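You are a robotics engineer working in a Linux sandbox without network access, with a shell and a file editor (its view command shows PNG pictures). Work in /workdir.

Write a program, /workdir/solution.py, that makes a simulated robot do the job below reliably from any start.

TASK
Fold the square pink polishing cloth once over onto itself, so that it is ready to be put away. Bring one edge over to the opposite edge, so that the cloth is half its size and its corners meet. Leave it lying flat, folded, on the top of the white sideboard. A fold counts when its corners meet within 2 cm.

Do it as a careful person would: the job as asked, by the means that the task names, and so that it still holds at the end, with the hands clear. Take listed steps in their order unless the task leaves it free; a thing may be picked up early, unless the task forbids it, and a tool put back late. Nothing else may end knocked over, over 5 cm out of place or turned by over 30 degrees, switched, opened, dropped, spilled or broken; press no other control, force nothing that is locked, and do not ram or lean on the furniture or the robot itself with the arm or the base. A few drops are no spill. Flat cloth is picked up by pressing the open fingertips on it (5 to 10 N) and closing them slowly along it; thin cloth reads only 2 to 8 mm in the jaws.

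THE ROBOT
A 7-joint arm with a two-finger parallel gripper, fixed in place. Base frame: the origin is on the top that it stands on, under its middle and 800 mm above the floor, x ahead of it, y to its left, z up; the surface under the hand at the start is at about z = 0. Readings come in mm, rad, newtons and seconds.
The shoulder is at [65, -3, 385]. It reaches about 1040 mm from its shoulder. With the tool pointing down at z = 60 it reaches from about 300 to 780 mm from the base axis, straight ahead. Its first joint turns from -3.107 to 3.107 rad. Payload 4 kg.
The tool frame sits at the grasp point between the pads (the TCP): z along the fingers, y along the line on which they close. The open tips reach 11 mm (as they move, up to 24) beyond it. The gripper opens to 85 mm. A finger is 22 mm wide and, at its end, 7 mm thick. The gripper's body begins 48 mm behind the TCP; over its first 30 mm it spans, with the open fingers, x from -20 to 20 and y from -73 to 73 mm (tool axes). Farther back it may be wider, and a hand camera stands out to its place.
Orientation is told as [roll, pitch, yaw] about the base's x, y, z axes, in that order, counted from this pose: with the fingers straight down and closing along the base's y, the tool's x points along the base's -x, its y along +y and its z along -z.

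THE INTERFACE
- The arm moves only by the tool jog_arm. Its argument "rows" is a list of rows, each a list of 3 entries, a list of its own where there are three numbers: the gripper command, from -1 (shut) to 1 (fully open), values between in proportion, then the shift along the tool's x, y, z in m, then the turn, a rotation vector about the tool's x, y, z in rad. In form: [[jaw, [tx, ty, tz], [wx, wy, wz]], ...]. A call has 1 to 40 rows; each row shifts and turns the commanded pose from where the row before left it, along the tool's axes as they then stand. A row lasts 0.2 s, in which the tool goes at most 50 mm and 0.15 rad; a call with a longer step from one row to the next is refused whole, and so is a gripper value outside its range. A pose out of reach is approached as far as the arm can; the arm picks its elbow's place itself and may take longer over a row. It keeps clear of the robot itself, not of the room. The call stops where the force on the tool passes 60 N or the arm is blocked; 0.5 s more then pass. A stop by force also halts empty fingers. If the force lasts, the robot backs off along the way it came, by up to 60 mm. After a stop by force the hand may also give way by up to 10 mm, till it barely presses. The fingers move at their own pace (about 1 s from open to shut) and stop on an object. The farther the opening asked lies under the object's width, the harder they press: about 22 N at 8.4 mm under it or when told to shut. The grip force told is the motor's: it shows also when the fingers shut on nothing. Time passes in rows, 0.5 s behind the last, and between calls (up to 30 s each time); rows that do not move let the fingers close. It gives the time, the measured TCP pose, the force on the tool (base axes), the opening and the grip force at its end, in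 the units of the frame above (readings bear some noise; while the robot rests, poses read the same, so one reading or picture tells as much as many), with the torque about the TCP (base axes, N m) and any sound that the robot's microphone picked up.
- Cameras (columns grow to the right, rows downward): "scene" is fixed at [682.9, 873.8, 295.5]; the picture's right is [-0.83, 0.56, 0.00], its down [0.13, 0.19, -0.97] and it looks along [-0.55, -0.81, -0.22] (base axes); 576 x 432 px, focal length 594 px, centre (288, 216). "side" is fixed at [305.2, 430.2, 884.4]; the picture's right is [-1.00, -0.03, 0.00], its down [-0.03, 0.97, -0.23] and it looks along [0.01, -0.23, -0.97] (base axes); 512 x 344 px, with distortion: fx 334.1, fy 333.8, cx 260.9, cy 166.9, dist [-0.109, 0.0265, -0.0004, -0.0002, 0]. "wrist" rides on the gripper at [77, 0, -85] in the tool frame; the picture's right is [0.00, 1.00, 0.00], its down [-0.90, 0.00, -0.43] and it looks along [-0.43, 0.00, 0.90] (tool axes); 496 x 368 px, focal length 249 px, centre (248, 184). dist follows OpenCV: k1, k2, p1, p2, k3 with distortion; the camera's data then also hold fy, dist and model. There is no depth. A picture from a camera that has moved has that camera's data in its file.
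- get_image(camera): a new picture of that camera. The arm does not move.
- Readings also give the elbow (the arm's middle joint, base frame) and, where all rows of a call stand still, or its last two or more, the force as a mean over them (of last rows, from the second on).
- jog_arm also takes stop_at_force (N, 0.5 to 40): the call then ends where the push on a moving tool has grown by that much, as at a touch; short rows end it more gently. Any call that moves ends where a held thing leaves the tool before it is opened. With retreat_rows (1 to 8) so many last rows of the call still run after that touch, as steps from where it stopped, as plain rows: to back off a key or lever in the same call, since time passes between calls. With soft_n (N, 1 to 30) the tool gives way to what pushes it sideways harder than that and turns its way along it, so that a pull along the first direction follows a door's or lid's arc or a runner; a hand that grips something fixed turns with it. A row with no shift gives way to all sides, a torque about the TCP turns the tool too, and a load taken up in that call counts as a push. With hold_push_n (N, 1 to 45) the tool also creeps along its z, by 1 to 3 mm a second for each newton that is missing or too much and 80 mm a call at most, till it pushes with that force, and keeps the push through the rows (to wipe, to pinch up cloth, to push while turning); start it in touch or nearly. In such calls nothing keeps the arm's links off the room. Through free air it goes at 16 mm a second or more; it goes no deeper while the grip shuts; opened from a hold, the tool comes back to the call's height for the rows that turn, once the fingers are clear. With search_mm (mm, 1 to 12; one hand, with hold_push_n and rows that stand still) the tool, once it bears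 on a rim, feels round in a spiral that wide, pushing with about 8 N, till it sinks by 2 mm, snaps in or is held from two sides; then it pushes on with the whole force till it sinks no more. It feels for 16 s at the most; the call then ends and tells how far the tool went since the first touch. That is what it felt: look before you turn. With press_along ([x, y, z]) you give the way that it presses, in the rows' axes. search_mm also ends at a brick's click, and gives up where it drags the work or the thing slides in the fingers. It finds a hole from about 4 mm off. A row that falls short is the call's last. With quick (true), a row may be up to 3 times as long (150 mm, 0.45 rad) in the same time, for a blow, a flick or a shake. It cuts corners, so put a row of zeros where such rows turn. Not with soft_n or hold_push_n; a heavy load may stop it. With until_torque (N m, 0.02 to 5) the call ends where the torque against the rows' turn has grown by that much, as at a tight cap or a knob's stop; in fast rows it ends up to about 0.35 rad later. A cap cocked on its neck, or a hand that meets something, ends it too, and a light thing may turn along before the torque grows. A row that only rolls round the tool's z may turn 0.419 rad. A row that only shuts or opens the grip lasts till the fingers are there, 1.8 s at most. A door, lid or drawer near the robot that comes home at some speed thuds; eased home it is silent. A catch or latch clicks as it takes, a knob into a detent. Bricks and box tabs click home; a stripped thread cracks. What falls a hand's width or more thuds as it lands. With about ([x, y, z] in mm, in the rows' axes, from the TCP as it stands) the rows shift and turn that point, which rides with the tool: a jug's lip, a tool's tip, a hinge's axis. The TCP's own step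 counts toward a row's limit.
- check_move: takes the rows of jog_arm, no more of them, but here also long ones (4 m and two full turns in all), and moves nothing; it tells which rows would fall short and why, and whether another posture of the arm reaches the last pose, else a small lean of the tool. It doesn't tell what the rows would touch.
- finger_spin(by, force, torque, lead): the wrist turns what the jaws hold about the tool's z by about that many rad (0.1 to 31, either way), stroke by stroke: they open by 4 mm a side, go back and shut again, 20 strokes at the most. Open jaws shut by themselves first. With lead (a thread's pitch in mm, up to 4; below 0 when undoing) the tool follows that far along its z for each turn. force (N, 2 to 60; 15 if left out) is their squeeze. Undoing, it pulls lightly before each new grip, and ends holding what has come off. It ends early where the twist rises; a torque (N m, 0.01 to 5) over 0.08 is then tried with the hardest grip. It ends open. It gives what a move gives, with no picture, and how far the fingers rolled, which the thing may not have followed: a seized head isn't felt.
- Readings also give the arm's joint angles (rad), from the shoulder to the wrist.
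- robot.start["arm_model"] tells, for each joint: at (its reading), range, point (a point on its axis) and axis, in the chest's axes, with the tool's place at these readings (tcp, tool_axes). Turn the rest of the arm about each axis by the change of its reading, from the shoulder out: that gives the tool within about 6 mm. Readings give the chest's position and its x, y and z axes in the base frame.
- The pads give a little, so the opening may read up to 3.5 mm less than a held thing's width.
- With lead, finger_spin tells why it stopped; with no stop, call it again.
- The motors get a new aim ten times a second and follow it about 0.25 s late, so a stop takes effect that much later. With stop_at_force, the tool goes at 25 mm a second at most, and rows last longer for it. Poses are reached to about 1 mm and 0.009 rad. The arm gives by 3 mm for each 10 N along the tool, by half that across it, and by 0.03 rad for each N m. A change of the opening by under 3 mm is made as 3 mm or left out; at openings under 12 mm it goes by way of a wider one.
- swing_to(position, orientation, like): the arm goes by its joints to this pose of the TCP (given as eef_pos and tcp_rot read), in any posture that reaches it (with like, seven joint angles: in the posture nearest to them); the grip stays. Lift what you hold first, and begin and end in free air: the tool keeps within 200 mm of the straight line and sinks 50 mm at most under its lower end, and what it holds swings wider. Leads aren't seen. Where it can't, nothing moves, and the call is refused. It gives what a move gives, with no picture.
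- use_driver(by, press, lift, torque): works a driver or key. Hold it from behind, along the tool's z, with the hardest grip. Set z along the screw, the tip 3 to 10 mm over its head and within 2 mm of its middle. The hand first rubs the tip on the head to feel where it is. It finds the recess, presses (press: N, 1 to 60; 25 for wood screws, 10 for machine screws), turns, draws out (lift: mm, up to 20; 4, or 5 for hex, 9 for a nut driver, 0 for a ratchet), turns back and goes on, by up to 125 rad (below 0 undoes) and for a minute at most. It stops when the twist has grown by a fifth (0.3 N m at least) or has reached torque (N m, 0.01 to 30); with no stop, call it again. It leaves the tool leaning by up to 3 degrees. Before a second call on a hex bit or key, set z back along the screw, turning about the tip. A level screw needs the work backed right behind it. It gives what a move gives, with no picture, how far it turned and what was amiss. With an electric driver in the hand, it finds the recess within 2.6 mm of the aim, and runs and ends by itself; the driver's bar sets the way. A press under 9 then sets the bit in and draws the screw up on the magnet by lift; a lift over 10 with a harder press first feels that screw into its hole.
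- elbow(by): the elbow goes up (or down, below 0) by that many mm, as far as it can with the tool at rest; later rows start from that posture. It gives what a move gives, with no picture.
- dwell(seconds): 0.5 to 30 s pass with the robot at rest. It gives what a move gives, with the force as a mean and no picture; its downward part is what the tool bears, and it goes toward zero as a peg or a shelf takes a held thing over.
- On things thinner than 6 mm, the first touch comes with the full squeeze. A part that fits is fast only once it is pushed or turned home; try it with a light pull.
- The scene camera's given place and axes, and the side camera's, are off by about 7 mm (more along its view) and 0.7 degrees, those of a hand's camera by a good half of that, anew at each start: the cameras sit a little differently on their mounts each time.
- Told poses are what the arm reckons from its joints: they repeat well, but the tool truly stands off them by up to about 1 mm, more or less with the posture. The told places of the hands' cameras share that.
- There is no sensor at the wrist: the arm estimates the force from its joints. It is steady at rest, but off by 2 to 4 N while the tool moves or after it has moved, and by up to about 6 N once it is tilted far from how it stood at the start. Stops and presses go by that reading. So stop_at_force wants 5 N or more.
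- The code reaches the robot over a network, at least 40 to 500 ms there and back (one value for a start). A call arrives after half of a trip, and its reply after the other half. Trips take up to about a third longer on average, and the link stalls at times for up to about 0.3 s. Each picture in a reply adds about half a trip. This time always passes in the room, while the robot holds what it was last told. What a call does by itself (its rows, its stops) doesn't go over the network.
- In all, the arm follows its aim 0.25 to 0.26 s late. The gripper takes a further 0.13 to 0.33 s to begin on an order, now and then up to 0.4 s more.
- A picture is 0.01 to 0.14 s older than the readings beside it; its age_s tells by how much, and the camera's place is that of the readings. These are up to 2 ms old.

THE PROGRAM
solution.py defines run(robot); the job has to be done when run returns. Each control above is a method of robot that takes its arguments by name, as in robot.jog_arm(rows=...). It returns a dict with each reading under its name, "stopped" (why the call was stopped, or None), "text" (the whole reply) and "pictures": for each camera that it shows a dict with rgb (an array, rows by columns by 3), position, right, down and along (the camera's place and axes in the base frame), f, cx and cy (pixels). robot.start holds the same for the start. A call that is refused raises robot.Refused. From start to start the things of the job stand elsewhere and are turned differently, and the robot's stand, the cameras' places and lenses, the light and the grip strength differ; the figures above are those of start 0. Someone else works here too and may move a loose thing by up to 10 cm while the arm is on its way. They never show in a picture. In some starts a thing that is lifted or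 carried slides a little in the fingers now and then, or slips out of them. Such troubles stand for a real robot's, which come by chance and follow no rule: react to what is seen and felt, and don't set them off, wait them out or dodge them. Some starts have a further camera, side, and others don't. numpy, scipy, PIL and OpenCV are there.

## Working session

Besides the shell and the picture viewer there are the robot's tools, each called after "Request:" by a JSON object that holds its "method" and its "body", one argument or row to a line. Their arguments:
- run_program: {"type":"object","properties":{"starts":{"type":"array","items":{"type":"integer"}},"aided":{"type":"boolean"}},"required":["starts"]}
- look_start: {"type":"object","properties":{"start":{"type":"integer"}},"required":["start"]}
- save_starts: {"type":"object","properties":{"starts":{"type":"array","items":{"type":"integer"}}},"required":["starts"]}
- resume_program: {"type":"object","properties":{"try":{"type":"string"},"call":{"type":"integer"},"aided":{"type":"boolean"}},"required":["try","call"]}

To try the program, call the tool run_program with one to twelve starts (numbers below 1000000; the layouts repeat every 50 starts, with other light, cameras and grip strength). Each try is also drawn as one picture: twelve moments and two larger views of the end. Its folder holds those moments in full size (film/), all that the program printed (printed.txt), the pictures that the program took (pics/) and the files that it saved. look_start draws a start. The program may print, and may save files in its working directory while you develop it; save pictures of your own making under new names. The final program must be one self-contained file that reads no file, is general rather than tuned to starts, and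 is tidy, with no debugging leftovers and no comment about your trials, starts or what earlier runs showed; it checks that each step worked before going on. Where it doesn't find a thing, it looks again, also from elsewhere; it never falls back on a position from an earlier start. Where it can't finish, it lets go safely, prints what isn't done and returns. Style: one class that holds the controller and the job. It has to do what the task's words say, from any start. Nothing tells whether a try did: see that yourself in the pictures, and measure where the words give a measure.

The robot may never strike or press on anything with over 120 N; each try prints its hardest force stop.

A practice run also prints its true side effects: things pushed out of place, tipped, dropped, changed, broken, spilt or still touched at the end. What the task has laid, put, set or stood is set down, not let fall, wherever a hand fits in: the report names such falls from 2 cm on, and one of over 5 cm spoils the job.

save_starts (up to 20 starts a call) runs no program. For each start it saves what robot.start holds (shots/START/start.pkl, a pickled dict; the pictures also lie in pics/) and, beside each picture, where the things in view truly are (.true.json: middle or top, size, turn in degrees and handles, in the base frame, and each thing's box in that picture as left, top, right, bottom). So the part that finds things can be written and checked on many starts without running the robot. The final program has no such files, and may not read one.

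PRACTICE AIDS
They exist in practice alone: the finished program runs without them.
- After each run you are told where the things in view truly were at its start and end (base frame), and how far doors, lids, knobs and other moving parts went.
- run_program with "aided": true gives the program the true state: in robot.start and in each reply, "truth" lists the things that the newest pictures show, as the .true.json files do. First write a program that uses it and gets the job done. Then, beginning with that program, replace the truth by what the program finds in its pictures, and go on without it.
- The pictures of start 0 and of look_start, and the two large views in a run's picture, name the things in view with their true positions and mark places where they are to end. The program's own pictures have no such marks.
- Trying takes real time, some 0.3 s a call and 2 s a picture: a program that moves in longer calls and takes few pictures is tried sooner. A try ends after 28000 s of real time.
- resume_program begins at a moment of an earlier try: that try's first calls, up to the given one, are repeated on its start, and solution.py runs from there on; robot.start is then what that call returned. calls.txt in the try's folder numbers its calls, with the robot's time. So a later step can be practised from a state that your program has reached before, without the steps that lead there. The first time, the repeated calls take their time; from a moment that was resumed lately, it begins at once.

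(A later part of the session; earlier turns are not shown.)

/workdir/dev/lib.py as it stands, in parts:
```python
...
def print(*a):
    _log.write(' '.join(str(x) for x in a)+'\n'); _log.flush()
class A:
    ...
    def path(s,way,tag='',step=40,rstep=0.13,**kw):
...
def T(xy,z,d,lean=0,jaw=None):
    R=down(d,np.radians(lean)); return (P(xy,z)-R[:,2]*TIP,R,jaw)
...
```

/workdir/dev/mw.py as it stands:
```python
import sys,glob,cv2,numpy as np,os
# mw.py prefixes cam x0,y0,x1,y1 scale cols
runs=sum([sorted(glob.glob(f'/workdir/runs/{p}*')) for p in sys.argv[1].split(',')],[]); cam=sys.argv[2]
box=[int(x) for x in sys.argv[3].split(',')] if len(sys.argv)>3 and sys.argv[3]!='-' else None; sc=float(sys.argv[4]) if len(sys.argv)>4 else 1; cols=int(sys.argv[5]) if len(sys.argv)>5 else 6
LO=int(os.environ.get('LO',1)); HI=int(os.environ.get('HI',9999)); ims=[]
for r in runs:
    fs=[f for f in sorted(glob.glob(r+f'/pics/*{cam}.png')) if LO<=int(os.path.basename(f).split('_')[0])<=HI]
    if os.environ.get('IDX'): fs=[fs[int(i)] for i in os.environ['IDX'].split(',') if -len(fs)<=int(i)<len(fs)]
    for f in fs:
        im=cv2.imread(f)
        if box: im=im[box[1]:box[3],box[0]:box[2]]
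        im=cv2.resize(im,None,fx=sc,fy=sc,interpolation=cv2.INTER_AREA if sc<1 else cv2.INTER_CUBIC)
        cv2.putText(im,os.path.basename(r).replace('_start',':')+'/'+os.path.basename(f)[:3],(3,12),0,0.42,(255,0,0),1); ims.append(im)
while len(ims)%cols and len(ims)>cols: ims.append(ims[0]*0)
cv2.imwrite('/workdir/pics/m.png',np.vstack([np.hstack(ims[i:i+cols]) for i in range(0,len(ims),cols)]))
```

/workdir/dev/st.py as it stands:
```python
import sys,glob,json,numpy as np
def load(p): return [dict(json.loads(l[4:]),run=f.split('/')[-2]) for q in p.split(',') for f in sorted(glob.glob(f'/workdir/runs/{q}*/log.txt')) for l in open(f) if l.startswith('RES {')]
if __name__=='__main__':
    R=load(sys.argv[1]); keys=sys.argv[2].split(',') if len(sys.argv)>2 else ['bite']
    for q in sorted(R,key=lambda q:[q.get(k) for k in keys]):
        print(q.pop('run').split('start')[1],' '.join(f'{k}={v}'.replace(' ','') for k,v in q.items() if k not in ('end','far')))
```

Request:
{"method": "run_program", "body": {
  "starts": [56,106,156,206,256,306,356,406,456,506,556,606],
  "aided": true
}}

```text
start 56: the program ran to its end; ended at 72 s after 45 calls; force stops 0; side effects: none; picture: runs/016_start56/film.png
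truly, at the start (base frame, mm): polishing cloth middle [439.0, 309.0, 1.0], its own corners [[431.0, 484.0, 1.0], [268.0, 309.0, 1.0], [443.0, 143.0, 1.0], [606.0, 317.0, 1.0]], 100% lying open; sideboard top top [406.0, 301.0, 0.0], turned -135.0 degrees
truly, at the end (base frame, mm): polishing cloth middle [406.0, 338.0, 2.0], its own corners [[360.0, 467.0, 1.0], [363.0, 467.0, 3.0], [531.0, 297.0, 4.0], [526.0, 292.0, 1.0]], 52% lying open; sideboard top top [406.0, 301.0, 0.0], turned -135.0 degrees; top sideboard drawer middle [359.0, 348.0, -170.0], slid to 0.0 (shut 0.0, open 308.0); third right findings cabinet drawer middle [700.0, 438.0, 102.0], slid to 0.0 (shut 0.0, open 125.0); bottom right findings cabinet drawer middle [700.0, 438.0, 29.0], slid to 0.0 (shut 0.0, open 125.0); second right findings cabinet drawer middle [700.0, 438.0, 175.0], slid to 0.0 (shut 0.0, open 125.0); top right findings cabinet drawer middle [700.0, 438.0, 248.0], slid to 0.0 (shut 0.0, open 125.0); third third findings cabinet drawer middle [768.0, 507.0, 102.0], slid to 0.0 (shut 0.0, open 125.0)
truly, parts that move: top sideboard drawer slides from 0 (shut) to 308 (open) mm: 0 at the start, 0 to 0 on the way, 0 at the end; third right findings cabinet drawer slides from 0 (shut) to 125 (open) mm: 0 at the start, 0 to 0 on the way, 0 at the end; second right findings cabinet drawer slides from 0 (shut) to 125 (open) mm: 0 at the start, 0 to 0 on the way, 0 at the end; bottom right findings cabinet drawer slides from 0 (shut) to 125 (open) mm: 0 at the start, 0 to 0 on the way, 0 at the end; top right findings cabinet drawer slides from 0 (shut) to 125 (open) mm: 0 at the start, 0 to 0 on the way, 0 at the end; third third findings cabinet drawer slides from 0 (shut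) to 125 (open) mm: 0 at the start, 0 to 0 on the way, 0 at the end; bottom third findings cabinet drawer slides from 0 (shut) to 125 (open) mm: 0 at the start, 0 to 0 on the way, 0 at the end

start 106: the program ran to its end; ended at 77 s after 45 calls; force stops 0; side effects: none; picture: runs/016_start106/film.png
truly, at the start (base frame, mm): polishing cloth middle [439.0, 309.0, 1.0], its own corners [[431.0, 484.0, 1.0], [268.0, 309.0, 1.0], [443.0, 143.0, 1.0], [606.0, 317.0, 1.0]], 100% lying open; sideboard top top [406.0, 301.0, 0.0], turned -135.0 degrees
truly, at the end (base frame, mm): polishing cloth middle [406.0, 338.0, 2.0], its own corners [[360.0, 467.0, 1.0], [361.0, 466.0, 3.0], [531.0, 300.0, 4.0], [527.0, 292.0, 1.0]], 52% lying open; sideboard top top [406.0, 301.0, 0.0], turned -135.0 degrees; top sideboard drawer middle [359.0, 348.0, -170.0], slid to 0.0 (shut 0.0, open 308.0); third right findings cabinet drawer middle [700.0, 438.0, 102.0], slid to 0.0 (shut 0.0, open 125.0); bottom right findings cabinet drawer middle [700.0, 438.0, 29.0], slid to 0.0 (shut 0.0, open 125.0); second right findings cabinet drawer middle [700.0, 438.0, 175.0], slid to 0.0 (shut 0.0, open 125.0); top right findings cabinet drawer middle [700.0, 438.0, 248.0], slid to 0.0 (shut 0.0, open 125.0)
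truly, parts that move: top sideboard drawer slides from 0 (shut) to 308 (open) mm: 0 at the start, 0 to 0 on the way, 0 at the end; third right findings cabinet drawer slides from 0 (shut) to 125 (open) mm: 0 at the start, 0 to 0 on the way, 0 at the end; second right findings cabinet drawer slides from 0 (shut) to 125 (open) mm: 0 at the start, 0 to 0 on the way, 0 at the end; bottom right findings cabinet drawer slides from 0 (shut) to 125 (open) mm: 0 at the start, 0 to 0 on the way, 0 at the end; top right findings cabinet drawer slides from 0 (shut) to 125 (open) mm: 0 at the start, 0 to 0 on the way, 0 at the end; middle sideboard drawer slides from 0 (shut) to 308 (open) mm: 0 at the start, 0 to 0 on the way, 0 at the end; top third findings cabinet drawer slides from 0 (shut) to 125 (open) mm: 0 at the start, 0 to 0 on the way, 0 at the end

start 156: the program ran to its end; ended at 70 s after 45 calls; force stops 0; side effects: none; picture: runs/016_start156/film.png
truly, at the start (base frame, mm): polishing cloth middle [439.0, 309.0, 1.0], its own corners [[431.0, 484.0, 1.0], [268.0, 309.0, 1.0], [443.0, 143.0, 1.0], [606.0, 317.0, 1.0]], 100% lying open; sideboard top top [406.0, 301.0, 0.0], turned -135.0 degrees; top right findings cabinet drawer middle [700.0, 438.0, 248.0], slid to 0.0 (shut 0.0, open 125.0); second right findings cabinet drawer middle [700.0, 438.0, 175.0], slid to 0.0 (shut 0.0, open 125.0); third right findings cabinet drawer middle [700.0, 438.0, 102.0], slid to 0.0 (shut 0.0, open 125.0); top sideboard drawer middle [359.0, 348.0, -170.0], slid to 0.0 (shut 0.0, open 308.0)
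truly, at the end (base frame, mm): polishing cloth middle [410.0, 338.0, 2.0], its own corners [[360.0, 466.0, 1.0], [358.0, 462.0, 2.0], [535.0, 301.0, 4.0], [531.0, 296.0, 1.0]], 52% lying open; sideboard top top [406.0, 301.0, 0.0], turned -135.0 degrees; top sideboard drawer middle [359.0, 348.0, -170.0], slid to 0.0 (shut 0.0, open 308.0); third right findings cabinet drawer middle [700.0, 438.0, 102.0], slid to 0.0 (shut 0.0, open 125.0); bottom right findings cabinet drawer middle [700.0, 438.0, 29.0], slid to 0.0 (shut 0.0, open 125.0); second right findings cabinet drawer middle [700.0, 438.0, 175.0], slid to 0.0 (shut 0.0, open 125.0); top right findings cabinet drawer middle [700.0, 438.0, 248.0], slid to 0.0 (shut 0.0, open 125.0); third third findings cabinet drawer middle [768.0, 507.0, 102.0], slid to 0.0 (shut 0.0, open 125.0)
truly, parts that move: top right findings cabinet drawer slides from 0 (shut) to 125 (open) mm: 0 at the start, 0 to 0 on the way, 0 at the end; second right findings cabinet drawer slides from 0 (shut) to 125 (open) mm: 0 at the start, 0 to 0 on the way, 0 at the end; third right findings cabinet drawer slides from 0 (shut) to 125 (open) mm: 0 at the start, 0 to 0 on the way, 0 at the end; top sideboard drawer slides from 0 (shut) to 308 (open) mm: 0 at the start, 0 to 0 on the way, 0 at the end; bottom right findings cabinet drawer slides from 0 (shut) to 125 (open) mm: 0 at the start, 0 to 0 on the way, 0 at the end; third third findings cabinet drawer slides from 0 (shut) to 125 (open) mm: 0 at the start, 0 to 0 on the way, 0 at the end; second third findings cabinet drawer slides from 0 (shut) to 125 (open) mm: 0 at the start, 0 to 0 on the way, 0 at the end; bottom third findings cabinet drawer slides from 0 (shut) to 125 (open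) mm: 0 at the start, 0 to 0 on the way, 0 at the end

start 206: the program ran to its end; ended at 63 s after 45 calls; force stops 0; side effects: none; picture: runs/016_start206/film.png
truly, at the start (base frame, mm): polishing cloth middle [439.0, 309.0, 1.0], its own corners [[432.0, 484.0, 1.0], [268.0, 309.0, 1.0], [443.0, 142.0, 1.0], [606.0, 317.0, 1.0]], 100% lying open; sideboard top top [406.0, 301.0, 0.0], turned -135.0 degrees
truly, at the end (base frame, mm): polishing cloth middle [409.0, 344.0, 2.0], its own corners [[364.0, 473.0, 1.0], [365.0, 473.0, 3.0], [533.0, 305.0, 3.0], [529.0, 296.0, 1.0]], 52% lying open; sideboard top top [406.0, 301.0, 0.0], turned -135.0 degrees; third right findings cabinet drawer middle [700.0, 438.0, 102.0], slid to 0.0 (shut 0.0, open 125.0); bottom right findings cabinet drawer middle [700.0, 438.0, 29.0], slid to 0.0 (shut 0.0, open 125.0); second right findings cabinet drawer middle [700.0, 438.0, 175.0], slid to 0.0 (shut 0.0, open 125.0); top right findings cabinet drawer middle [700.0, 438.0, 248.0], slid to 0.0 (shut 0.0, open 125.0); third third findings cabinet drawer middle [768.0, 507.0, 102.0], slid to 0.0 (shut 0.0, open 125.0)
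truly, parts that move: top sideboard drawer slides from 0 (shut) to 308 (open) mm: 0 at the start, 0 to 0 on the way, 0 at the end; third right findings cabinet drawer slides from 0 (shut) to 125 (open) mm: 0 at the start, 0 to 0 on the way, 0 at the end; second right findings cabinet drawer slides from 0 (shut) to 125 (open) mm: 0 at the start, 0 to 0 on the way, 0 at the end; bottom right findings cabinet drawer slides from 0 (shut) to 125 (open) mm: 0 at the start, 0 to 0 on the way, 0 at the end; top right findings cabinet drawer slides from 0 (shut) to 125 (open) mm: 0 at the start, 0 to 0 on the way, 0 at the end; third third findings cabinet drawer slides from 0 (shut) to 125 (open) mm: 0 at the start, 0 to 0 on the way, 0 at the end; second third findings cabinet drawer slides from 0 (shut) to 125 (open) mm: 0 at the start, 0 to 0 on the way, 0 at the end; top third findings cabinet drawer slides from 0 (shut) to 125 (open) mm: 0 at the start, 0 to 0 on the way, 0 at the end

start 256: the program ran to its end; ended at 68 s after 45 calls; force stops 0; side effects: none; picture: runs/016_start256/film.png
truly, at the start (base frame, mm): polishing cloth middle [439.0, 309.0, 1.0], its own corners [[431.0, 484.0, 1.0], [268.0, 309.0, 1.0], [443.0, 143.0, 1.0], [606.0, 317.0, 1.0]], 100% lying open; sideboard top top [406.0, 301.0, 0.0], turned -135.0 degrees
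truly, at the end (base frame, mm): polishing cloth middle [407.0, 337.0, 2.0], its own corners [[353.0, 466.0, 1.0], [342.0, 360.0, 2.0], [534.0, 304.0, 4.0], [530.0, 302.0, 1.0]], 52% lying open; sideboard top top [406.0, 301.0, 0.0], turned -135.0 degrees; third right findings cabinet drawer middle [700.0, 438.0, 102.0], slid to 0.0 (shut 0.0, open 125.0); bottom right findings cabinet drawer middle [700.0, 438.0, 29.0], slid to 0.0 (shut 0.0, open 125.0); second right findings cabinet drawer middle [700.0, 438.0, 175.0], slid to 0.0 (shut 0.0, open 125.0); top right findings cabinet drawer middle [700.0, 438.0, 248.0], slid to 0.0 (shut 0.0, open 125.0)
truly, parts that move: third right findings cabinet drawer slides from 0 (shut) to 125 (open) mm: 0 at the start, 0 to 0 on the way, 0 at the end; second right findings cabinet drawer slides from 0 (shut) to 125 (open) mm: 0 at the start, 0 to 0 on the way, 0 at the end; bottom right findings cabinet drawer slides from 0 (shut) to 125 (open) mm: 0 at the start, 0 to 0 on the way, 0 at the end; top right findings cabinet drawer slides from 0 (shut) to 125 (open) mm: 0 at the start, 0 to 0 on the way, 0 at the end; second third findings cabinet drawer slides from 0 (shut) to 125 (open) mm: 0 at the start, 0 to 0 on the way, 0 at the end; top third findings cabinet drawer slides from 0 (shut) to 125 (open) mm: 0 at the start, 0 to 0 on the way, 0 at the end

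start 306: the program ran to its end; ended at 70 s after 45 calls; force stops 0; side effects: none; picture: runs/016_start306/film.png
truly, at the start (base frame, mm): polishing cloth middle [439.0, 309.0, 1.0], its own corners [[431.0, 484.0, 1.0], [268.0, 309.0, 1.0], [443.0, 143.0, 1.0], [606.0, 317.0, 1.0]], 100% lying open; sideboard top top [406.0, 301.0, 0.0], turned -135.0 degrees; top right findings cabinet drawer middle [700.0, 438.0, 248.0], slid to 0.0 (shut 0.0, open 125.0); second right findings cabinet drawer middle [700.0, 438.0, 175.0], slid to 0.0 (shut 0.0, open 125.0); third right findings cabinet drawer middle [700.0, 438.0, 102.0], slid to 0.0 (shut 0.0, open 125.0)
truly, at the end (base frame, mm): polishing cloth middle [408.0, 341.0, 2.0], its own corners [[368.0, 472.0, 1.0], [366.0, 470.0, 3.0], [531.0, 299.0, 4.0], [527.0, 290.0, 1.0]], 52% lying open; sideboard top top [406.0, 301.0, 0.0], turned -135.0 degrees; top sideboard drawer middle [359.0, 348.0, -170.0], slid to 0.0 (shut 0.0, open 308.0); third right findings cabinet drawer middle [700.0, 438.0, 102.0], slid to 0.0 (shut 0.0, open 125.0); bottom right findings cabinet drawer middle [700.0, 438.0, 29.0], slid to 0.0 (shut 0.0, open 125.0); second right findings cabinet drawer middle [700.0, 438.0, 175.0], slid to 0.0 (shut 0.0, open 125.0); top right findings cabinet drawer middle [700.0, 438.0, 248.0], slid to 0.0 (shut 0.0, open 125.0); third third findings cabinet drawer middle [768.0, 507.0, 102.0], slid to 0.0 (shut 0.0, open 125.0); bottom third findings cabinet drawer middle [768.0, 507.0, 29.0], slid to 0.0 (shut 0.0, open 125.0)
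truly, parts that move: top right findings cabinet drawer slides from 0 (shut) to 125 (open) mm: 0 at the start, 0 to 0 on the way, 0 at the end; second right findings cabinet drawer slides from 0 (shut) to 125 (open) mm: 0 at the start, 0 to 0 on the way, 0 at the end; third right findings cabinet drawer slides from 0 (shut) to 125 (open) mm: 0 at the start, 0 to 0 on the way, 0 at the end; top sideboard drawer slides from 0 (shut) to 308 (open) mm: 0 at the start, 0 to 0 on the way, 0 at the end; bottom right findings cabinet drawer slides from 0 (shut) to 125 (open) mm: 0 at the start, 0 to 0 on the way, 0 at the end; third third findings cabinet drawer slides from 0 (shut) to 125 (open) mm: 0 at the start, 0 to 0 on the way, 0 at the end; second third findings cabinet drawer slides from 0 (shut) to 125 (open) mm: 0 at the start, 0 to 0 on the way, 0 at the end; bottom third findings cabinet drawer slides from 0 (shut) to 125 (open) mm: 0 at the start, 0 to 0 on the way, 0 at the end

start 356: the program ran to its end; ended at 71 s after 45 calls; force stops 0; side effects: none; picture: runs/016_start356/film.png
truly, at the start (base frame, mm): polishing cloth middle [439.0, 309.0, 1.0], its own corners [[431.0, 484.0, 1.0], [268.0, 309.0, 1.0], [443.0, 143.0, 1.0], [606.0, 317.0, 1.0]], 100% lying open; sideboard top top [406.0, 301.0, 0.0], turned -135.0 degrees
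truly, at the end (base frame, mm): polishing cloth middle [408.0, 337.0, 2.0], its own corners [[362.0, 469.0, 1.0], [347.0, 365.0, 2.0], [533.0, 298.0, 4.0], [529.0, 293.0, 1.0]], 51% lying open; sideboard top top [406.0, 301.0, 0.0], turned -135.0 degrees; top sideboard drawer middle [359.0, 348.0, -170.0], slid to 0.0 (shut 0.0, open 308.0); third right findings cabinet drawer middle [700.0, 438.0, 102.0], slid to 0.0 (shut 0.0, open 125.0); bottom right findings cabinet drawer middle [700.0, 438.0, 29.0], slid to 0.0 (shut 0.0, open 125.0); second right findings cabinet drawer middle [700.0, 438.0, 175.0], slid to 0.0 (shut 0.0, open 125.0); top right findings cabinet drawer middle [700.0, 438.0, 248.0], slid to 0.0 (shut 0.0, open 125.0); third third findings cabinet drawer middle [768.0, 507.0, 102.0], slid to 0.0 (shut 0.0, open 125.0)
truly, parts that move: top sideboard drawer slides from 0 (shut) to 308 (open) mm: 0 at the start, 0 to 0 on the way, 0 at the end; third right findings cabinet drawer slides from 0 (shut) to 125 (open) mm: 0 at the start, 0 to 0 on the way, 0 at the end; second right findings cabinet drawer slides from 0 (shut) to 125 (open) mm: 0 at the start, 0 to 0 on the way, 0 at the end; bottom right findings cabinet drawer slides from 0 (shut) to 125 (open) mm: 0 at the start, 0 to 0 on the way, 0 at the end; top right findings cabinet drawer slides from 0 (shut) to 125 (open) mm: 0 at the start, 0 to 0 on the way, 0 at the end; third third findings cabinet drawer slides from 0 (shut) to 125 (open) mm: 0 at the start, 0 to 0 on the way, 0 at the end; second third findings cabinet drawer slides from 0 (shut) to 125 (open) mm: 0 at the start, 0 to 0 on the way, 0 at the end; bottom third findings cabinet drawer slides from 0 (shut) to 125 (open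) mm: 0 at the start, 0 to 0 on the way, 0 at the end

start 406: the program ran to its end; ended at 98 s after 45 calls; force stops 0; side effects: none; picture: runs/016_start406/film.png
truly, at the start (base frame, mm): polishing cloth middle [439.0, 309.0, 1.0], its own corners [[432.0, 484.0, 1.0], [268.0, 309.0, 1.0], [443.0, 142.0, 1.0], [606.0, 317.0, 1.0]], 100% lying open; sideboard top top [406.0, 301.0, 0.0], turned -135.0 degrees; top sideboard drawer middle [359.0, 348.0, -170.0], slid to 0.0 (shut 0.0, open 308.0)
truly, at the end (base frame, mm): polishing cloth middle [406.0, 341.0, 2.0], its own corners [[367.0, 472.0, 1.0], [367.0, 470.0, 3.0], [528.0, 296.0, 4.0], [524.0, 289.0, 1.0]], 52% lying open; sideboard top top [406.0, 301.0, 0.0], turned -135.0 degrees; top sideboard drawer middle [359.0, 348.0, -170.0], slid to 0.0 (shut 0.0, open 308.0); third right findings cabinet drawer middle [700.0, 438.0, 102.0], slid to 0.0 (shut 0.0, open 125.0); bottom right findings cabinet drawer middle [700.0, 438.0, 29.0], slid to 0.0 (shut 0.0, open 125.0); second right findings cabinet drawer middle [700.0, 438.0, 175.0], slid to 0.0 (shut 0.0, open 125.0); top right findings cabinet drawer middle [700.0, 438.0, 248.0], slid to 0.0 (shut 0.0, open 125.0)
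truly, parts that move: top sideboard drawer slides from 0 (shut) to 308 (open) mm: 0 at the start, 0 to 0 on the way, 0 at the end; third right findings cabinet drawer slides from 0 (shut) to 125 (open) mm: 0 at the start, 0 to 0 on the way, 0 at the end; second right findings cabinet drawer slides from 0 (shut) to 125 (open) mm: 0 at the start, 0 to 0 on the way, 0 at the end; bottom right findings cabinet drawer slides from 0 (shut) to 125 (open) mm: 0 at the start, 0 to 0 on the way, 0 at the end; top right findings cabinet drawer slides from 0 (shut) to 125 (open) mm: 0 at the start, 0 to 0 on the way, 0 at the end; middle sideboard drawer slides from 0 (shut) to 308 (open) mm: 0 at the start, 0 to 0 on the way, 0 at the end

start 456: the program ran to its end; ended at 69 s after 45 calls; force stops 0; side effects: none; picture: runs/016_start456/film.png
truly, at the start (base frame, mm): polishing cloth middle [439.0, 309.0, 1.0], its own corners [[431.0, 484.0, 1.0], [268.0, 309.0, 1.0], [443.0, 143.0, 1.0], [606.0, 317.0, 1.0]], 100% lying open; sideboard top top [406.0, 301.0, 0.0], turned -135.0 degrees; top sideboard drawer middle [359.0, 348.0, -170.0], slid to 0.0 (shut 0.0, open 308.0)
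truly, at the end (base frame, mm): polishing cloth middle [406.0, 341.0, 2.0], its own corners [[359.0, 471.0, 1.0], [341.0, 366.0, 2.0], [531.0, 305.0, 4.0], [527.0, 297.0, 1.0]], 52% lying open; sideboard top top [406.0, 301.0, 0.0], turned -135.0 degrees; third right findings cabinet drawer middle [700.0, 438.0, 102.0], slid to 0.0 (shut 0.0, open 125.0); bottom right findings cabinet drawer middle [700.0, 438.0, 29.0], slid to 0.0 (shut 0.0, open 125.0); second right findings cabinet drawer middle [700.0, 438.0, 175.0], slid to 0.0 (shut 0.0, open 125.0); top right findings cabinet drawer middle [700.0, 438.0, 248.0], slid to 0.0 (shut 0.0, open 125.0); third third findings cabinet drawer middle [768.0, 507.0, 102.0], slid to 0.0 (shut 0.0, open 125.0)
truly, parts that move: top sideboard drawer slides from 0 (shut) to 308 (open) mm: 0 at the start, 0 to 0 on the way, 0 at the end; third right findings cabinet drawer slides from 0 (shut) to 125 (open) mm: 0 at the start, 0 to 0 on the way, 0 at the end; second right findings cabinet drawer slides from 0 (shut) to 125 (open) mm: 0 at the start, 0 to 0 on the way, 0 at the end; bottom right findings cabinet drawer slides from 0 (shut) to 125 (open) mm: 0 at the start, 0 to 0 on the way, 0 at the end; top right findings cabinet drawer slides from 0 (shut) to 125 (open) mm: 0 at the start, 0 to 0 on the way, 0 at the end; third third findings cabinet drawer slides from 0 (shut) to 125 (open) mm: 0 at the start, 0 to 0 on the way, 0 at the end; second third findings cabinet drawer slides from 0 (shut) to 125 (open) mm: 0 at the start, 0 to 0 on the way, 0 at the end; bottom third findings cabinet drawer slides from 0 (shut) to 125 (open) mm: 0 at the start, 0 to 0 on the way, 0 at the end

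start 506: the program ran to its end; ended at 71 s after 45 calls; force stops 0; side effects: none; picture: runs/016_start506/film.png
truly, at the start (base frame, mm): polishing cloth middle [439.0, 309.0, 1.0], its own corners [[431.0, 484.0, 1.0], [268.0, 309.0, 1.0], [443.0, 143.0, 1.0], [606.0, 317.0, 1.0]], 100% lying open; sideboard top top [406.0, 301.0, 0.0], turned -135.0 degrees; top sideboard drawer middle [359.0, 348.0, -170.0], slid to 0.0 (shut 0.0, open 308.0); second right findings cabinet drawer middle [700.0, 438.0, 175.0], slid to 0.0 (shut 0.0, open 125.0); top right findings cabinet drawer middle [700.0, 438.0, 248.0], slid to 0.0 (shut 0.0, open 125.0); third right findings cabinet drawer middle [700.0, 438.0, 102.0], slid to 0.0 (shut 0.0, open 125.0)
truly, at the end (base frame, mm): polishing cloth middle [406.0, 341.0, 2.0], its own corners [[357.0, 469.0, 1.0], [360.0, 469.0, 3.0], [531.0, 304.0, 4.0], [526.0, 296.0, 1.0]], 52% lying open; sideboard top top [406.0, 301.0, 0.0], turned -135.0 degrees; top sideboard drawer middle [359.0, 348.0, -170.0], slid to 0.0 (shut 0.0, open 308.0); third right findings cabinet drawer middle [700.0, 438.0, 102.0], slid to 0.0 (shut 0.0, open 125.0); bottom right findings cabinet drawer middle [700.0, 438.0, 29.0], slid to 0.0 (shut 0.0, open 125.0); second right findings cabinet drawer middle [700.0, 438.0, 175.0], slid to 0.0 (shut 0.0, open 125.0); top right findings cabinet drawer middle [700.0, 438.0, 248.0], slid to 0.0 (shut 0.0, open 125.0)
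truly, parts that move: top sideboard drawer slides from 0 (shut) to 308 (open) mm: 0 at the start, 0 to 0 on the way, 0 at the end; second right findings cabinet drawer slides from 0 (shut) to 125 (open) mm: 0 at the start, 0 to 0 on the way, 0 at the end; top right findings cabinet drawer slides from 0 (shut) to 125 (open) mm: 0 at the start, 0 to 0 on the way, 0 at the end; third right findings cabinet drawer slides from 0 (shut) to 125 (open) mm: 0 at the start, 0 to 0 on the way, 0 at the end; bottom right findings cabinet drawer slides from 0 (shut) to 125 (open) mm: 0 at the start, 0 to 0 on the way, 0 at the end

start 556: the program ran to its end; ended at 78 s after 45 calls; force stops 0; side effects: none; picture: runs/016_start556/film.png
truly, at the start (base frame, mm): polishing cloth middle [439.0, 309.0, 1.0], its own corners [[432.0, 484.0, 1.0], [268.0, 309.0, 1.0], [443.0, 142.0, 1.0], [606.0, 317.0, 1.0]], 100% lying open; sideboard top top [406.0, 301.0, 0.0], turned -135.0 degrees; top sideboard drawer middle [359.0, 348.0, -170.0], slid to 0.0 (shut 0.0, open 308.0)
truly, at the end (base frame, mm): polishing cloth middle [407.0, 340.0, 2.0], its own corners [[367.0, 471.0, 1.0], [365.0, 469.0, 3.0], [529.0, 298.0, 3.0], [526.0, 289.0, 1.0]], 53% lying open; sideboard top top [406.0, 301.0, 0.0], turned -135.0 degrees; top sideboard drawer middle [359.0, 348.0, -170.0], slid to 0.0 (shut 0.0, open 308.0); third right findings cabinet drawer middle [700.0, 438.0, 102.0], slid to 0.0 (shut 0.0, open 125.0); bottom right findings cabinet drawer middle [700.0, 438.0, 29.0], slid to 0.0 (shut 0.0, open 125.0); second right findings cabinet drawer middle [700.0, 438.0, 175.0], slid to 0.0 (shut 0.0, open 125.0); top right findings cabinet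 drawer middle [700.0, 438.0, 248.0], slid to 0.0 (shut 0.0, open 125.0); third third findings cabinet drawer middle [768.0, 507.0, 102.0], slid to 0.0 (shut 0.0, open 125.0); bottom third findings cabinet drawer middle [768.0, 507.0, 29.0], slid to 0.0 (shut 0.0, open 125.0)
truly, parts that move: top sideboard drawer slides from 0 (shut) to 308 (open) mm: 0 at the start, 0 to 0 on the way, 0 at the end; third right findings cabinet drawer slides from 0 (shut) to 125 (open) mm: 0 at the start, 0 to 0 on the way, 0 at the end; second right findings cabinet drawer slides from 0 (shut) to 125 (open) mm: 0 at the start, 0 to 0 on the way, 0 at the end; bottom right findings cabinet drawer slides from 0 (shut) to 125 (open) mm: 0 at the start, 0 to 0 on the way, 0 at the end; top right findings cabinet drawer slides from 0 (shut) to 125 (open) mm: 0 at the start, 0 to 0 on the way, 0 at the end; third third findings cabinet drawer slides from 0 (shut) to 125 (open) mm: 0 at the start, 0 to 0 on the way, 0 at the end; bottom third findings cabinet drawer slides from 0 (shut) to 125 (open) mm: 0 at the start, 0 to 0 on the way, 0 at the end; middle sideboard drawer slides from 0 (shut) to 308 (open) mm: 0 at the start, 0 to 0 on the way, 0 at the end

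start 606: the program ran to its end; ended at 81 s after 45 calls; force stops 0; side effects: none; picture: runs/016_start606/film.png
truly, at the start (base frame, mm): polishing cloth middle [439.0, 309.0, 1.0], its own corners [[432.0, 484.0, 1.0], [268.0, 309.0, 1.0], [443.0, 142.0, 1.0], [606.0, 317.0, 1.0]], 100% lying open; sideboard top top [406.0, 301.0, 0.0], turned -135.0 degrees; top sideboard drawer middle [359.0, 348.0, -170.0], slid to 0.0 (shut 0.0, open 308.0)
truly, at the end (base frame, mm): polishing cloth middle [410.0, 337.0, 2.0], its own corners [[366.0, 468.0, 1.0], [366.0, 465.0, 3.0], [533.0, 296.0, 4.0], [529.0, 289.0, 1.0]], 52% lying open; sideboard top top [406.0, 301.0, 0.0], turned -135.0 degrees; top sideboard drawer middle [359.0, 348.0, -170.0], slid to 0.0 (shut 0.0, open 308.0); third right findings cabinet drawer middle [700.0, 438.0, 102.0], slid to 0.0 (shut 0.0, open 125.0); bottom right findings cabinet drawer middle [700.0, 438.0, 29.0], slid to 0.0 (shut 0.0, open 125.0); second right findings cabinet drawer middle [700.0, 438.0, 175.0], slid to 0.0 (shut 0.0, open 125.0); top right findings cabinet drawer middle [700.0, 438.0, 248.0], slid to 0.0 (shut 0.0, open 125.0); third third findings cabinet drawer middle [768.0, 507.0, 102.0], slid to 0.0 (shut 0.0, open 125.0)
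truly, parts that move: top sideboard drawer slides from 0 (shut) to 308 (open) mm: 0 at the start, 0 to 0 on the way, 0 at the end; third right findings cabinet drawer slides from 0 (shut) to 125 (open) mm: 0 at the start, 0 to 0 on the way, 0 at the end; second right findings cabinet drawer slides from 0 (shut) to 125 (open) mm: 0 at the start, 0 to 0 on the way, 0 at the end; bottom right findings cabinet drawer slides from 0 (shut) to 125 (open) mm: 0 at the start, 0 to 0 on the way, 0 at the end; top right findings cabinet drawer slides from 0 (shut) to 125 (open) mm: 0 at the start, 0 to 0 on the way, 0 at the end; third third findings cabinet drawer slides from 0 (shut) to 125 (open) mm: 0 at the start, 0 to 0 on the way, 0 at the end; bottom third findings cabinet drawer slides from 0 (shut) to 125 (open) mm: 0 at the start, 0 to 0 on the way, 0 at the end; bottom second findings cabinet drawer slides from 0 (shut) to 125 (open) mm: 0 at the start, 0 to 0 on the way, 0 at the end
```

```bash
cd /workdir; python3 dev/st.py 016
```

```text
106 bite=19.5 off=0.1 yaw=0.2 w=1.7 gf=30.4 A=[[4,-111,38],[1,112,31]] B=[[74,-115,5],[77,108,2]] d=[[7,3],[1,-3]] top=16.0 top2=15.0 g2=[7,3] top3=10.0 g3=[9,1]
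456 bite=19.5 off=3.3 yaw=-1.9 w=2.0 gf=9.2 A=[[7,-118,36],[-11,99,1]] B=[[73,-119,4],[-5,81,1]] d=[[7,2],[-86,-60]] top=17.0 top2=17.0 g2=[7,105] top3=17.0 g3=[9,107]
406 bite=19.8 off=-0.1 yaw=0.6 w=1.6 gf=43.0 A=[[3,-111,37],[5,113,35]] B=[[76,-113,4],[75,112,2]] d=[[7,3],[-3,-3]] top=18.0 top2=15.0 g2=[8,2] top3=10.0 g3=[8,2]
256 bite=20.1 off=3.1 yaw=0.8 w=1.7 gf=29.0 A=[[4,-119,34],[-12,97,1]] B=[[76,-119,4],[-6,80,1]] d=[[5,-1],[-86,-63]] top=17.0 top2=17.0 g2=[4,107] top3=17.0 g3=[4,107]
56 bite=21.1 off=0.3 yaw=2.0 w=1.9 gf=19.9 A=[[0,-113,35],[4,111,37]] B=[[80,-112,4],[71,112,2]] d=[[4,1],[0,-5]] top=17.0 top2=16.0 g2=[4,6] top3=10.0 g3=[7,3]
556 bite=21.3 off=-3.6 yaw=-0.6 w=2.1 gf=7.7 A=[[6,-110,36],[-6,113,25]] B=[[77,-110,4],[70,116,8]] d=[[8,2],[-7,-2]] top=21.0 top2=18.0 g2=[8,5] top3=11.0 g3=[9,3]
156 bite=21.4 off=-2.3 yaw=1.6 w=1.5 gf=28.0 A=[[1,-109,34],[0,113,32]] B=[[80,-111,4],[74,115,2]] d=[[6,1],[-15,-5]] top=27.0 top2=26.0 g2=[7,13] top3=11.0 g3=[6,4]
306 bite=22.2 off=-2.7 yaw=-0.7 w=1.6 gf=21.9 A=[[8,-111,38],[0,115,30]] B=[[76,-112,4],[73,113,2]] d=[[8,3],[-6,-2]] top=21.0 top2=19.0 g2=[9,5] top3=11.0 g3=[10,3]
356 bite=22.6 off=-0.6 yaw=-0.9 w=1.5 gf=44.0 A=[[1,-112,36],[-11,101,1]] B=[[72,-116,6],[-6,85,1]] d=[[6,1],[-85,-62]] top=17.0 top2=17.0 g2=[6,104] top3=17.0 g3=[6,105]
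606 bite=22.8 off=-4.2 yaw=0.2 w=2.1 gf=9.9 A=[[3,-108,37],[2,116,33]] B=[[73,-112,4],[75,115,2]] d=[[7,3],[-10,-4]] top=25.0 top2=23.0 g2=[6,9] top3=11.0 g3=[8,3]
206 bite=23.3 off=-3.8 yaw=1.0 w=1.6 gf=40.1 A=[[2,-109,36],[2,115,33]] B=[[75,-111,6],[76,116,2]] d=[[8,4],[2,-3]] top=16.0 top2=15.0 g2=[9,3] top3=11.0 g3=[10,1]
506 bite=23.8 off=3.8 yaw=0.9 w=1.7 gf=44.2 A=[[-3,-115,34],[0,107,32]] B=[[73,-119,4],[77,107,2]] d=[[9,2],[5,-3]] top=15.0 top2=15.0 g2=[9,5] top3=13.0 g3=[9,3]
```

```bash
cd /workdir; ls runs/016_start456/pics | grep png | tr '\n' ' '; IDX=2,3,4 python3 dev/mw.py 016_start456,016_start256,016_start356,016_start406,016_start56,016_start556 wrist 100,0,400,300 1 6
```

```text
000_scene.png 000_side.png 000_wrist.png 002_wrist.png 008_wrist.png 015_wrist.png 017_wrist.png 019_wrist.png 022_wrist.png 027_wrist.png 033_wrist.png 054_wrist.png 
```

View /workdir/pics/m.png

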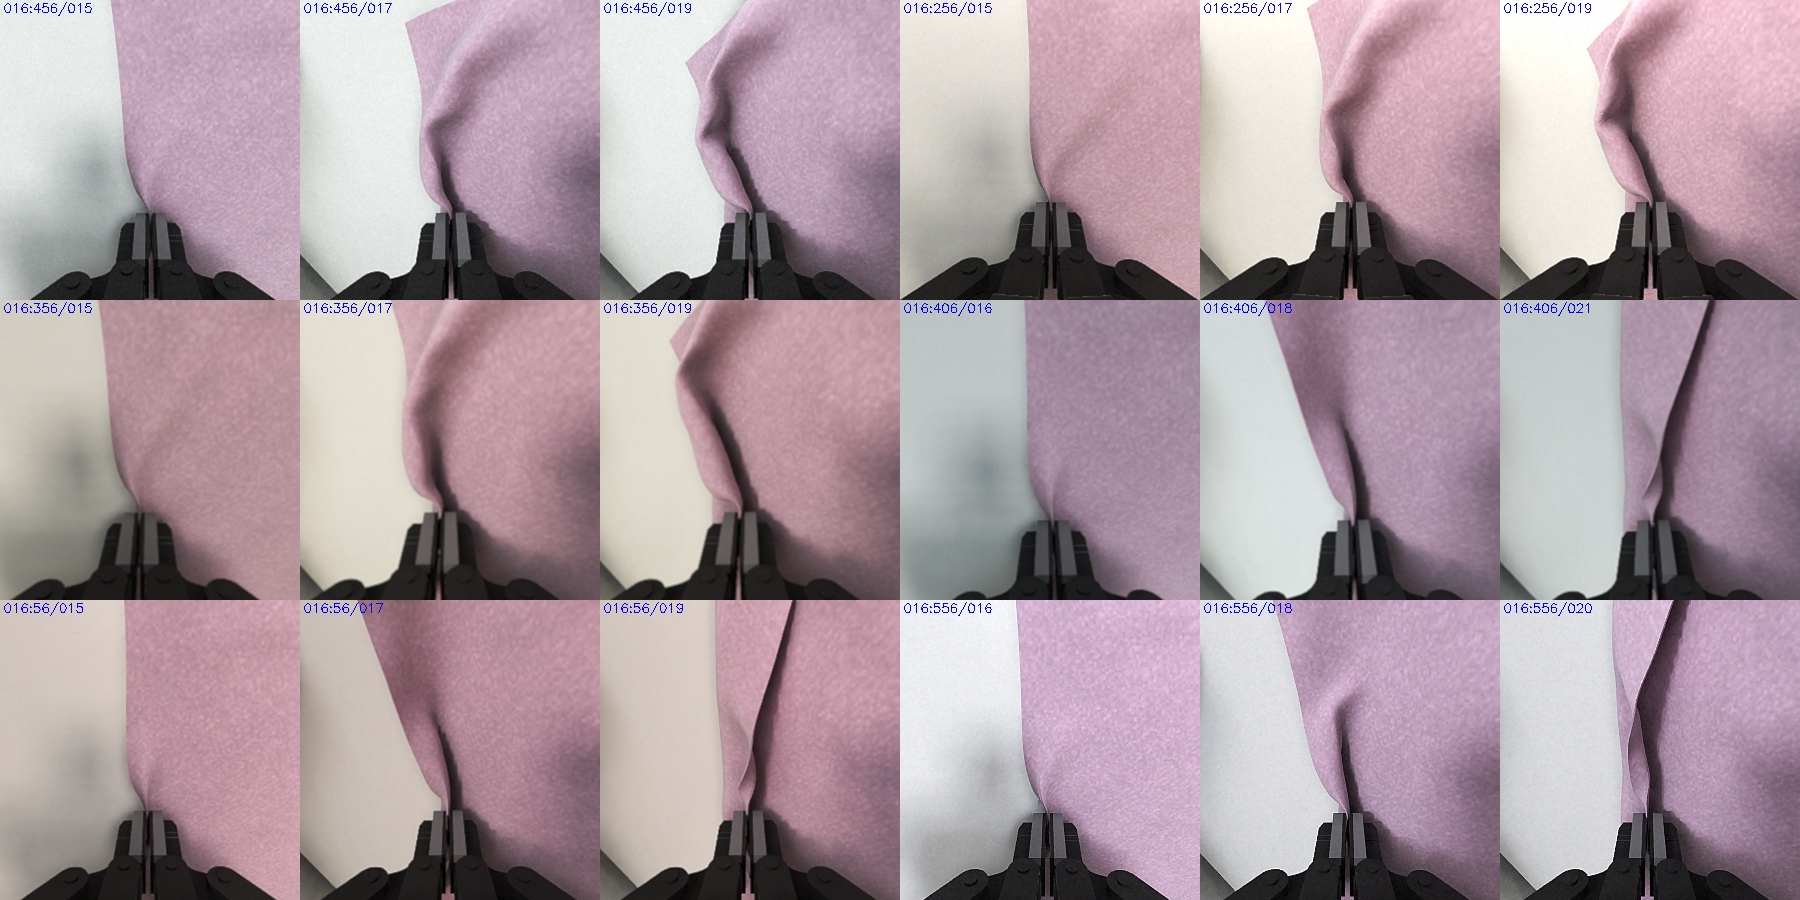

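```bash
cd /workdir; python3 - <<'EOF'
import sys; sys.path.insert(0,'dev')
from st import *
R=[q for q in load('015') if q['pre'][1]>0.98]
for q in R:
    if q['t']==0: print({k:q[k] for k in q if k not in ('B','rev','post','run','edge','pre')})
R=[q for q in R if q['t']>0]
keys=['bite','extra','off','yaw','n','f','s1','h1','s2','h2','lean','step']
ks=sorted({q['k'] for q in R})
X=np.array([[q[k] for k in keys]+[q['k']==j for j in ks] for q in R],float); sd=X[:,:len(keys)].std(0); X[:,:len(keys)]=(X[:,:len(keys)]-X[:,:len(keys)].mean(0))/sd
for name,y in (('nw adv',[q['A'][0][0]+q['A'][0][2] for q in R]),('nf inward',[q['A'][1][1]+q['off'] for q in R]),('nf z',[q['A'][1][2] for q in R])):
    y=np.array(y,float); b,*_=np.linalg.lstsq(X,y,rcond=None); r=y-X@b; se=np.sqrt(np.diag(np.linalg.inv(X.T@X))*r.var()*len(y)/(len(y)-X.shape[1]))
    print(name,len(y),' '.join(f'{k}:{b[i]:.1f}({se[i]:.1f})' for i,k in enumerate(keys)))
for q in R:
    if q['A'][1][2]>3: print({k:q[k] for k in q if k not in ('B','rev','post','run','edge','pre')})
EOF
```

```text
{'bite': 23.8, 'extra': 8.8, 'off': -2.8, 'yaw': -2.7, 'n': 8, 'f': 9.0, 's1': 7.2, 'h1': 15.9, 's2': 33.3, 'h2': 17.6, 'lean': 35.8, 'step': 8, 'k': 0, 't': 0, 'w': 4.0, 'gf': 3.4, 'z0': 25.0, 'A': [[14, -110, 40], [2, 111, 41]]}
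{'bite': 24.5, 'extra': 8.1, 'off': 7.8, 'yaw': 0.0, 'n': 4, 'f': 5.0, 's1': 10.5, 'h1': 8.7, 's2': 29.3, 'h2': 11.1, 'lean': 39.7, 'step': 8, 'k': 10, 't': 0, 'w': 1.9, 'gf': 21.7, 'z0': 25.0, 'A': [[-12, -108, 9], [3, 102, 32]]}
{'bite': 18.8, 'extra': 10.8, 'off': 10.0, 'yaw': -2.9, 'n': 8, 'f': 5.0, 's1': 6.0, 'h1': 16.3, 's2': 21.0, 'h2': 13.4, 'lean': 43.8, 'step': 5, 'k': 12, 't': 0, 'w': 2.3, 'gf': 2.6, 'z0': 25.0, 'A': [[11, -122, 39], [-8, 90, 1]]}
{'bite': 22.9, 'extra': 8.8, 'off': 3.6, 'yaw': 1.9, 'n': 4, 'f': 5.0, 's1': 1.4, 'h1': 14.3, 's2': 23.8, 'h2': 12.4, 'lean': 39.5, 'step': 5, 'k': 15, 't': 0, 'w': 1.6, 'gf': 29.0, 'z0': 25.2, 'A': [[9, -113, 41], [25, 108, 43]]}
{'bite': 20.2, 'extra': 5.8, 'off': -5.4, 'yaw': 2.2, 'n': 8, 'f': 9.0, 's1': 1.2, 'h1': 10.9, 's2': 28.6, 'h2': 17.7, 'lean': 39.6, 'step': 5, 'k': 3, 't': 0, 'w': 2.0, 'gf': 9.6, 'z0': 25.0, 'A': [[9, -107, 40], [15, 117, 41]]}
{'bite': 24.9, 'extra': 4.3, 'off': -6.9, 'yaw': -0.2, 'n': 4, 'f': 9.0, 's1': 1.7, 'h1': 11.3, 's2': 19.6, 'h2': 13.5, 'lean': 33.8, 'step': 14, 'k': 6, 't': 0, 'w': 2.0, 'gf': 29.6, 'z0': 25.2, 'A': [[-10, -76, 1], [25, 117, 41]]}
nw adv 50 bite:-0.1(2.9) extra:3.2(2.7) off:-1.1(2.7) yaw:-3.4(2.8) n:2.6(2.6) f:-3.8(2.9) s1:-3.2(3.1) h1:0.8(2.7) s2:4.9(2.7) h2:5.5(2.9) lean:1.3(2.8) step:0.5(2.9)
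nf inward 50 bite:-0.9(0.4) extra:-0.4(0.4) off:-1.9(0.4) yaw:-0.4(0.4) n:-0.0(0.4) f:0.1(0.4) s1:0.6(0.4) h1:0.3(0.4) s2:0.3(0.4) h2:-1.0(0.4) lean:-0.7(0.4) step:0.1(0.4)
nf z 50 bite:0.3(1.0) extra:-1.0(0.9) off:0.7(0.9) yaw:-0.4(0.9) n:-1.5(0.9) f:-0.4(1.0) s1:0.0(1.1) h1:1.5(0.9) s2:0.1(0.9) h2:-0.5(1.0) lean:0.4(1.0) step:0.7(1.0)
{'bite': 21.5, 'extra': 10.9, 'off': 6.4, 'yaw': -0.7, 'n': 4, 'f': 5.0, 's1': 11.5, 'h1': 13.9, 's2': 27.1, 'h2': 16.6, 'lean': 35.2, 'step': 14, 'k': 0, 't': 4, 'w': 2.0, 'gf': 21.7, 'z0': 25.1, 'A': [[19, -121, 38], [-10, 92, 6]]}
{'bite': 19.9, 'extra': 4.5, 'off': 5.9, 'yaw': -0.1, 'n': 8, 'f': 9.0, 's1': 5.3, 'h1': 15.1, 's2': 29.3, 'h2': 14.2, 'lean': 45.5, 'step': 8, 'k': 10, 't': 1, 'w': 1.5, 'gf': 37.5, 'z0': 25.1, 'A': [[-1, -112, 29], [5, 103, 35]]}
{'bite': 23.9, 'extra': 7.7, 'off': 10.5, 'yaw': -0.7, 'n': 4, 'f': 7.0, 's1': 6.8, 'h1': 15.8, 's2': 29.6, 'h2': 20.5, 'lean': 37.9, 'step': 14, 'k': 10, 't': 2, 'w': 2.2, 'gf': 4.6, 'z0': 25.1, 'A': [[3, -123, 35], [-7, 92, 24]]}
{'bite': 18.4, 'extra': 10.6, 'off': -1.8, 'yaw': -0.5, 'n': 4, 'f': 7.0, 's1': 6.7, 'h1': 16.7, 's2': 21.4, 'h2': 17.9, 'lean': 47.2, 'step': 8, 'k': 10, 't': 3, 'w': 1.5, 'gf': 37.1, 'z0': 25.4, 'A': [[18, -111, 41], [-9, 106, 12]]}
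{'bite': 19.8, 'extra': 7.7, 'off': 5.8, 'yaw': -1.5, 'n': 4, 'f': 5.0, 's1': 8.0, 'h1': 10.8, 's2': 32.1, 'h2': 15.6, 'lean': 47.7, 'step': 5, 'k': 3, 't': 3, 'w': 1.5, 'gf': 26.0, 'z0': 25.2, 'A': [[13, -119, 37], [-9, 92, 4]]}
```

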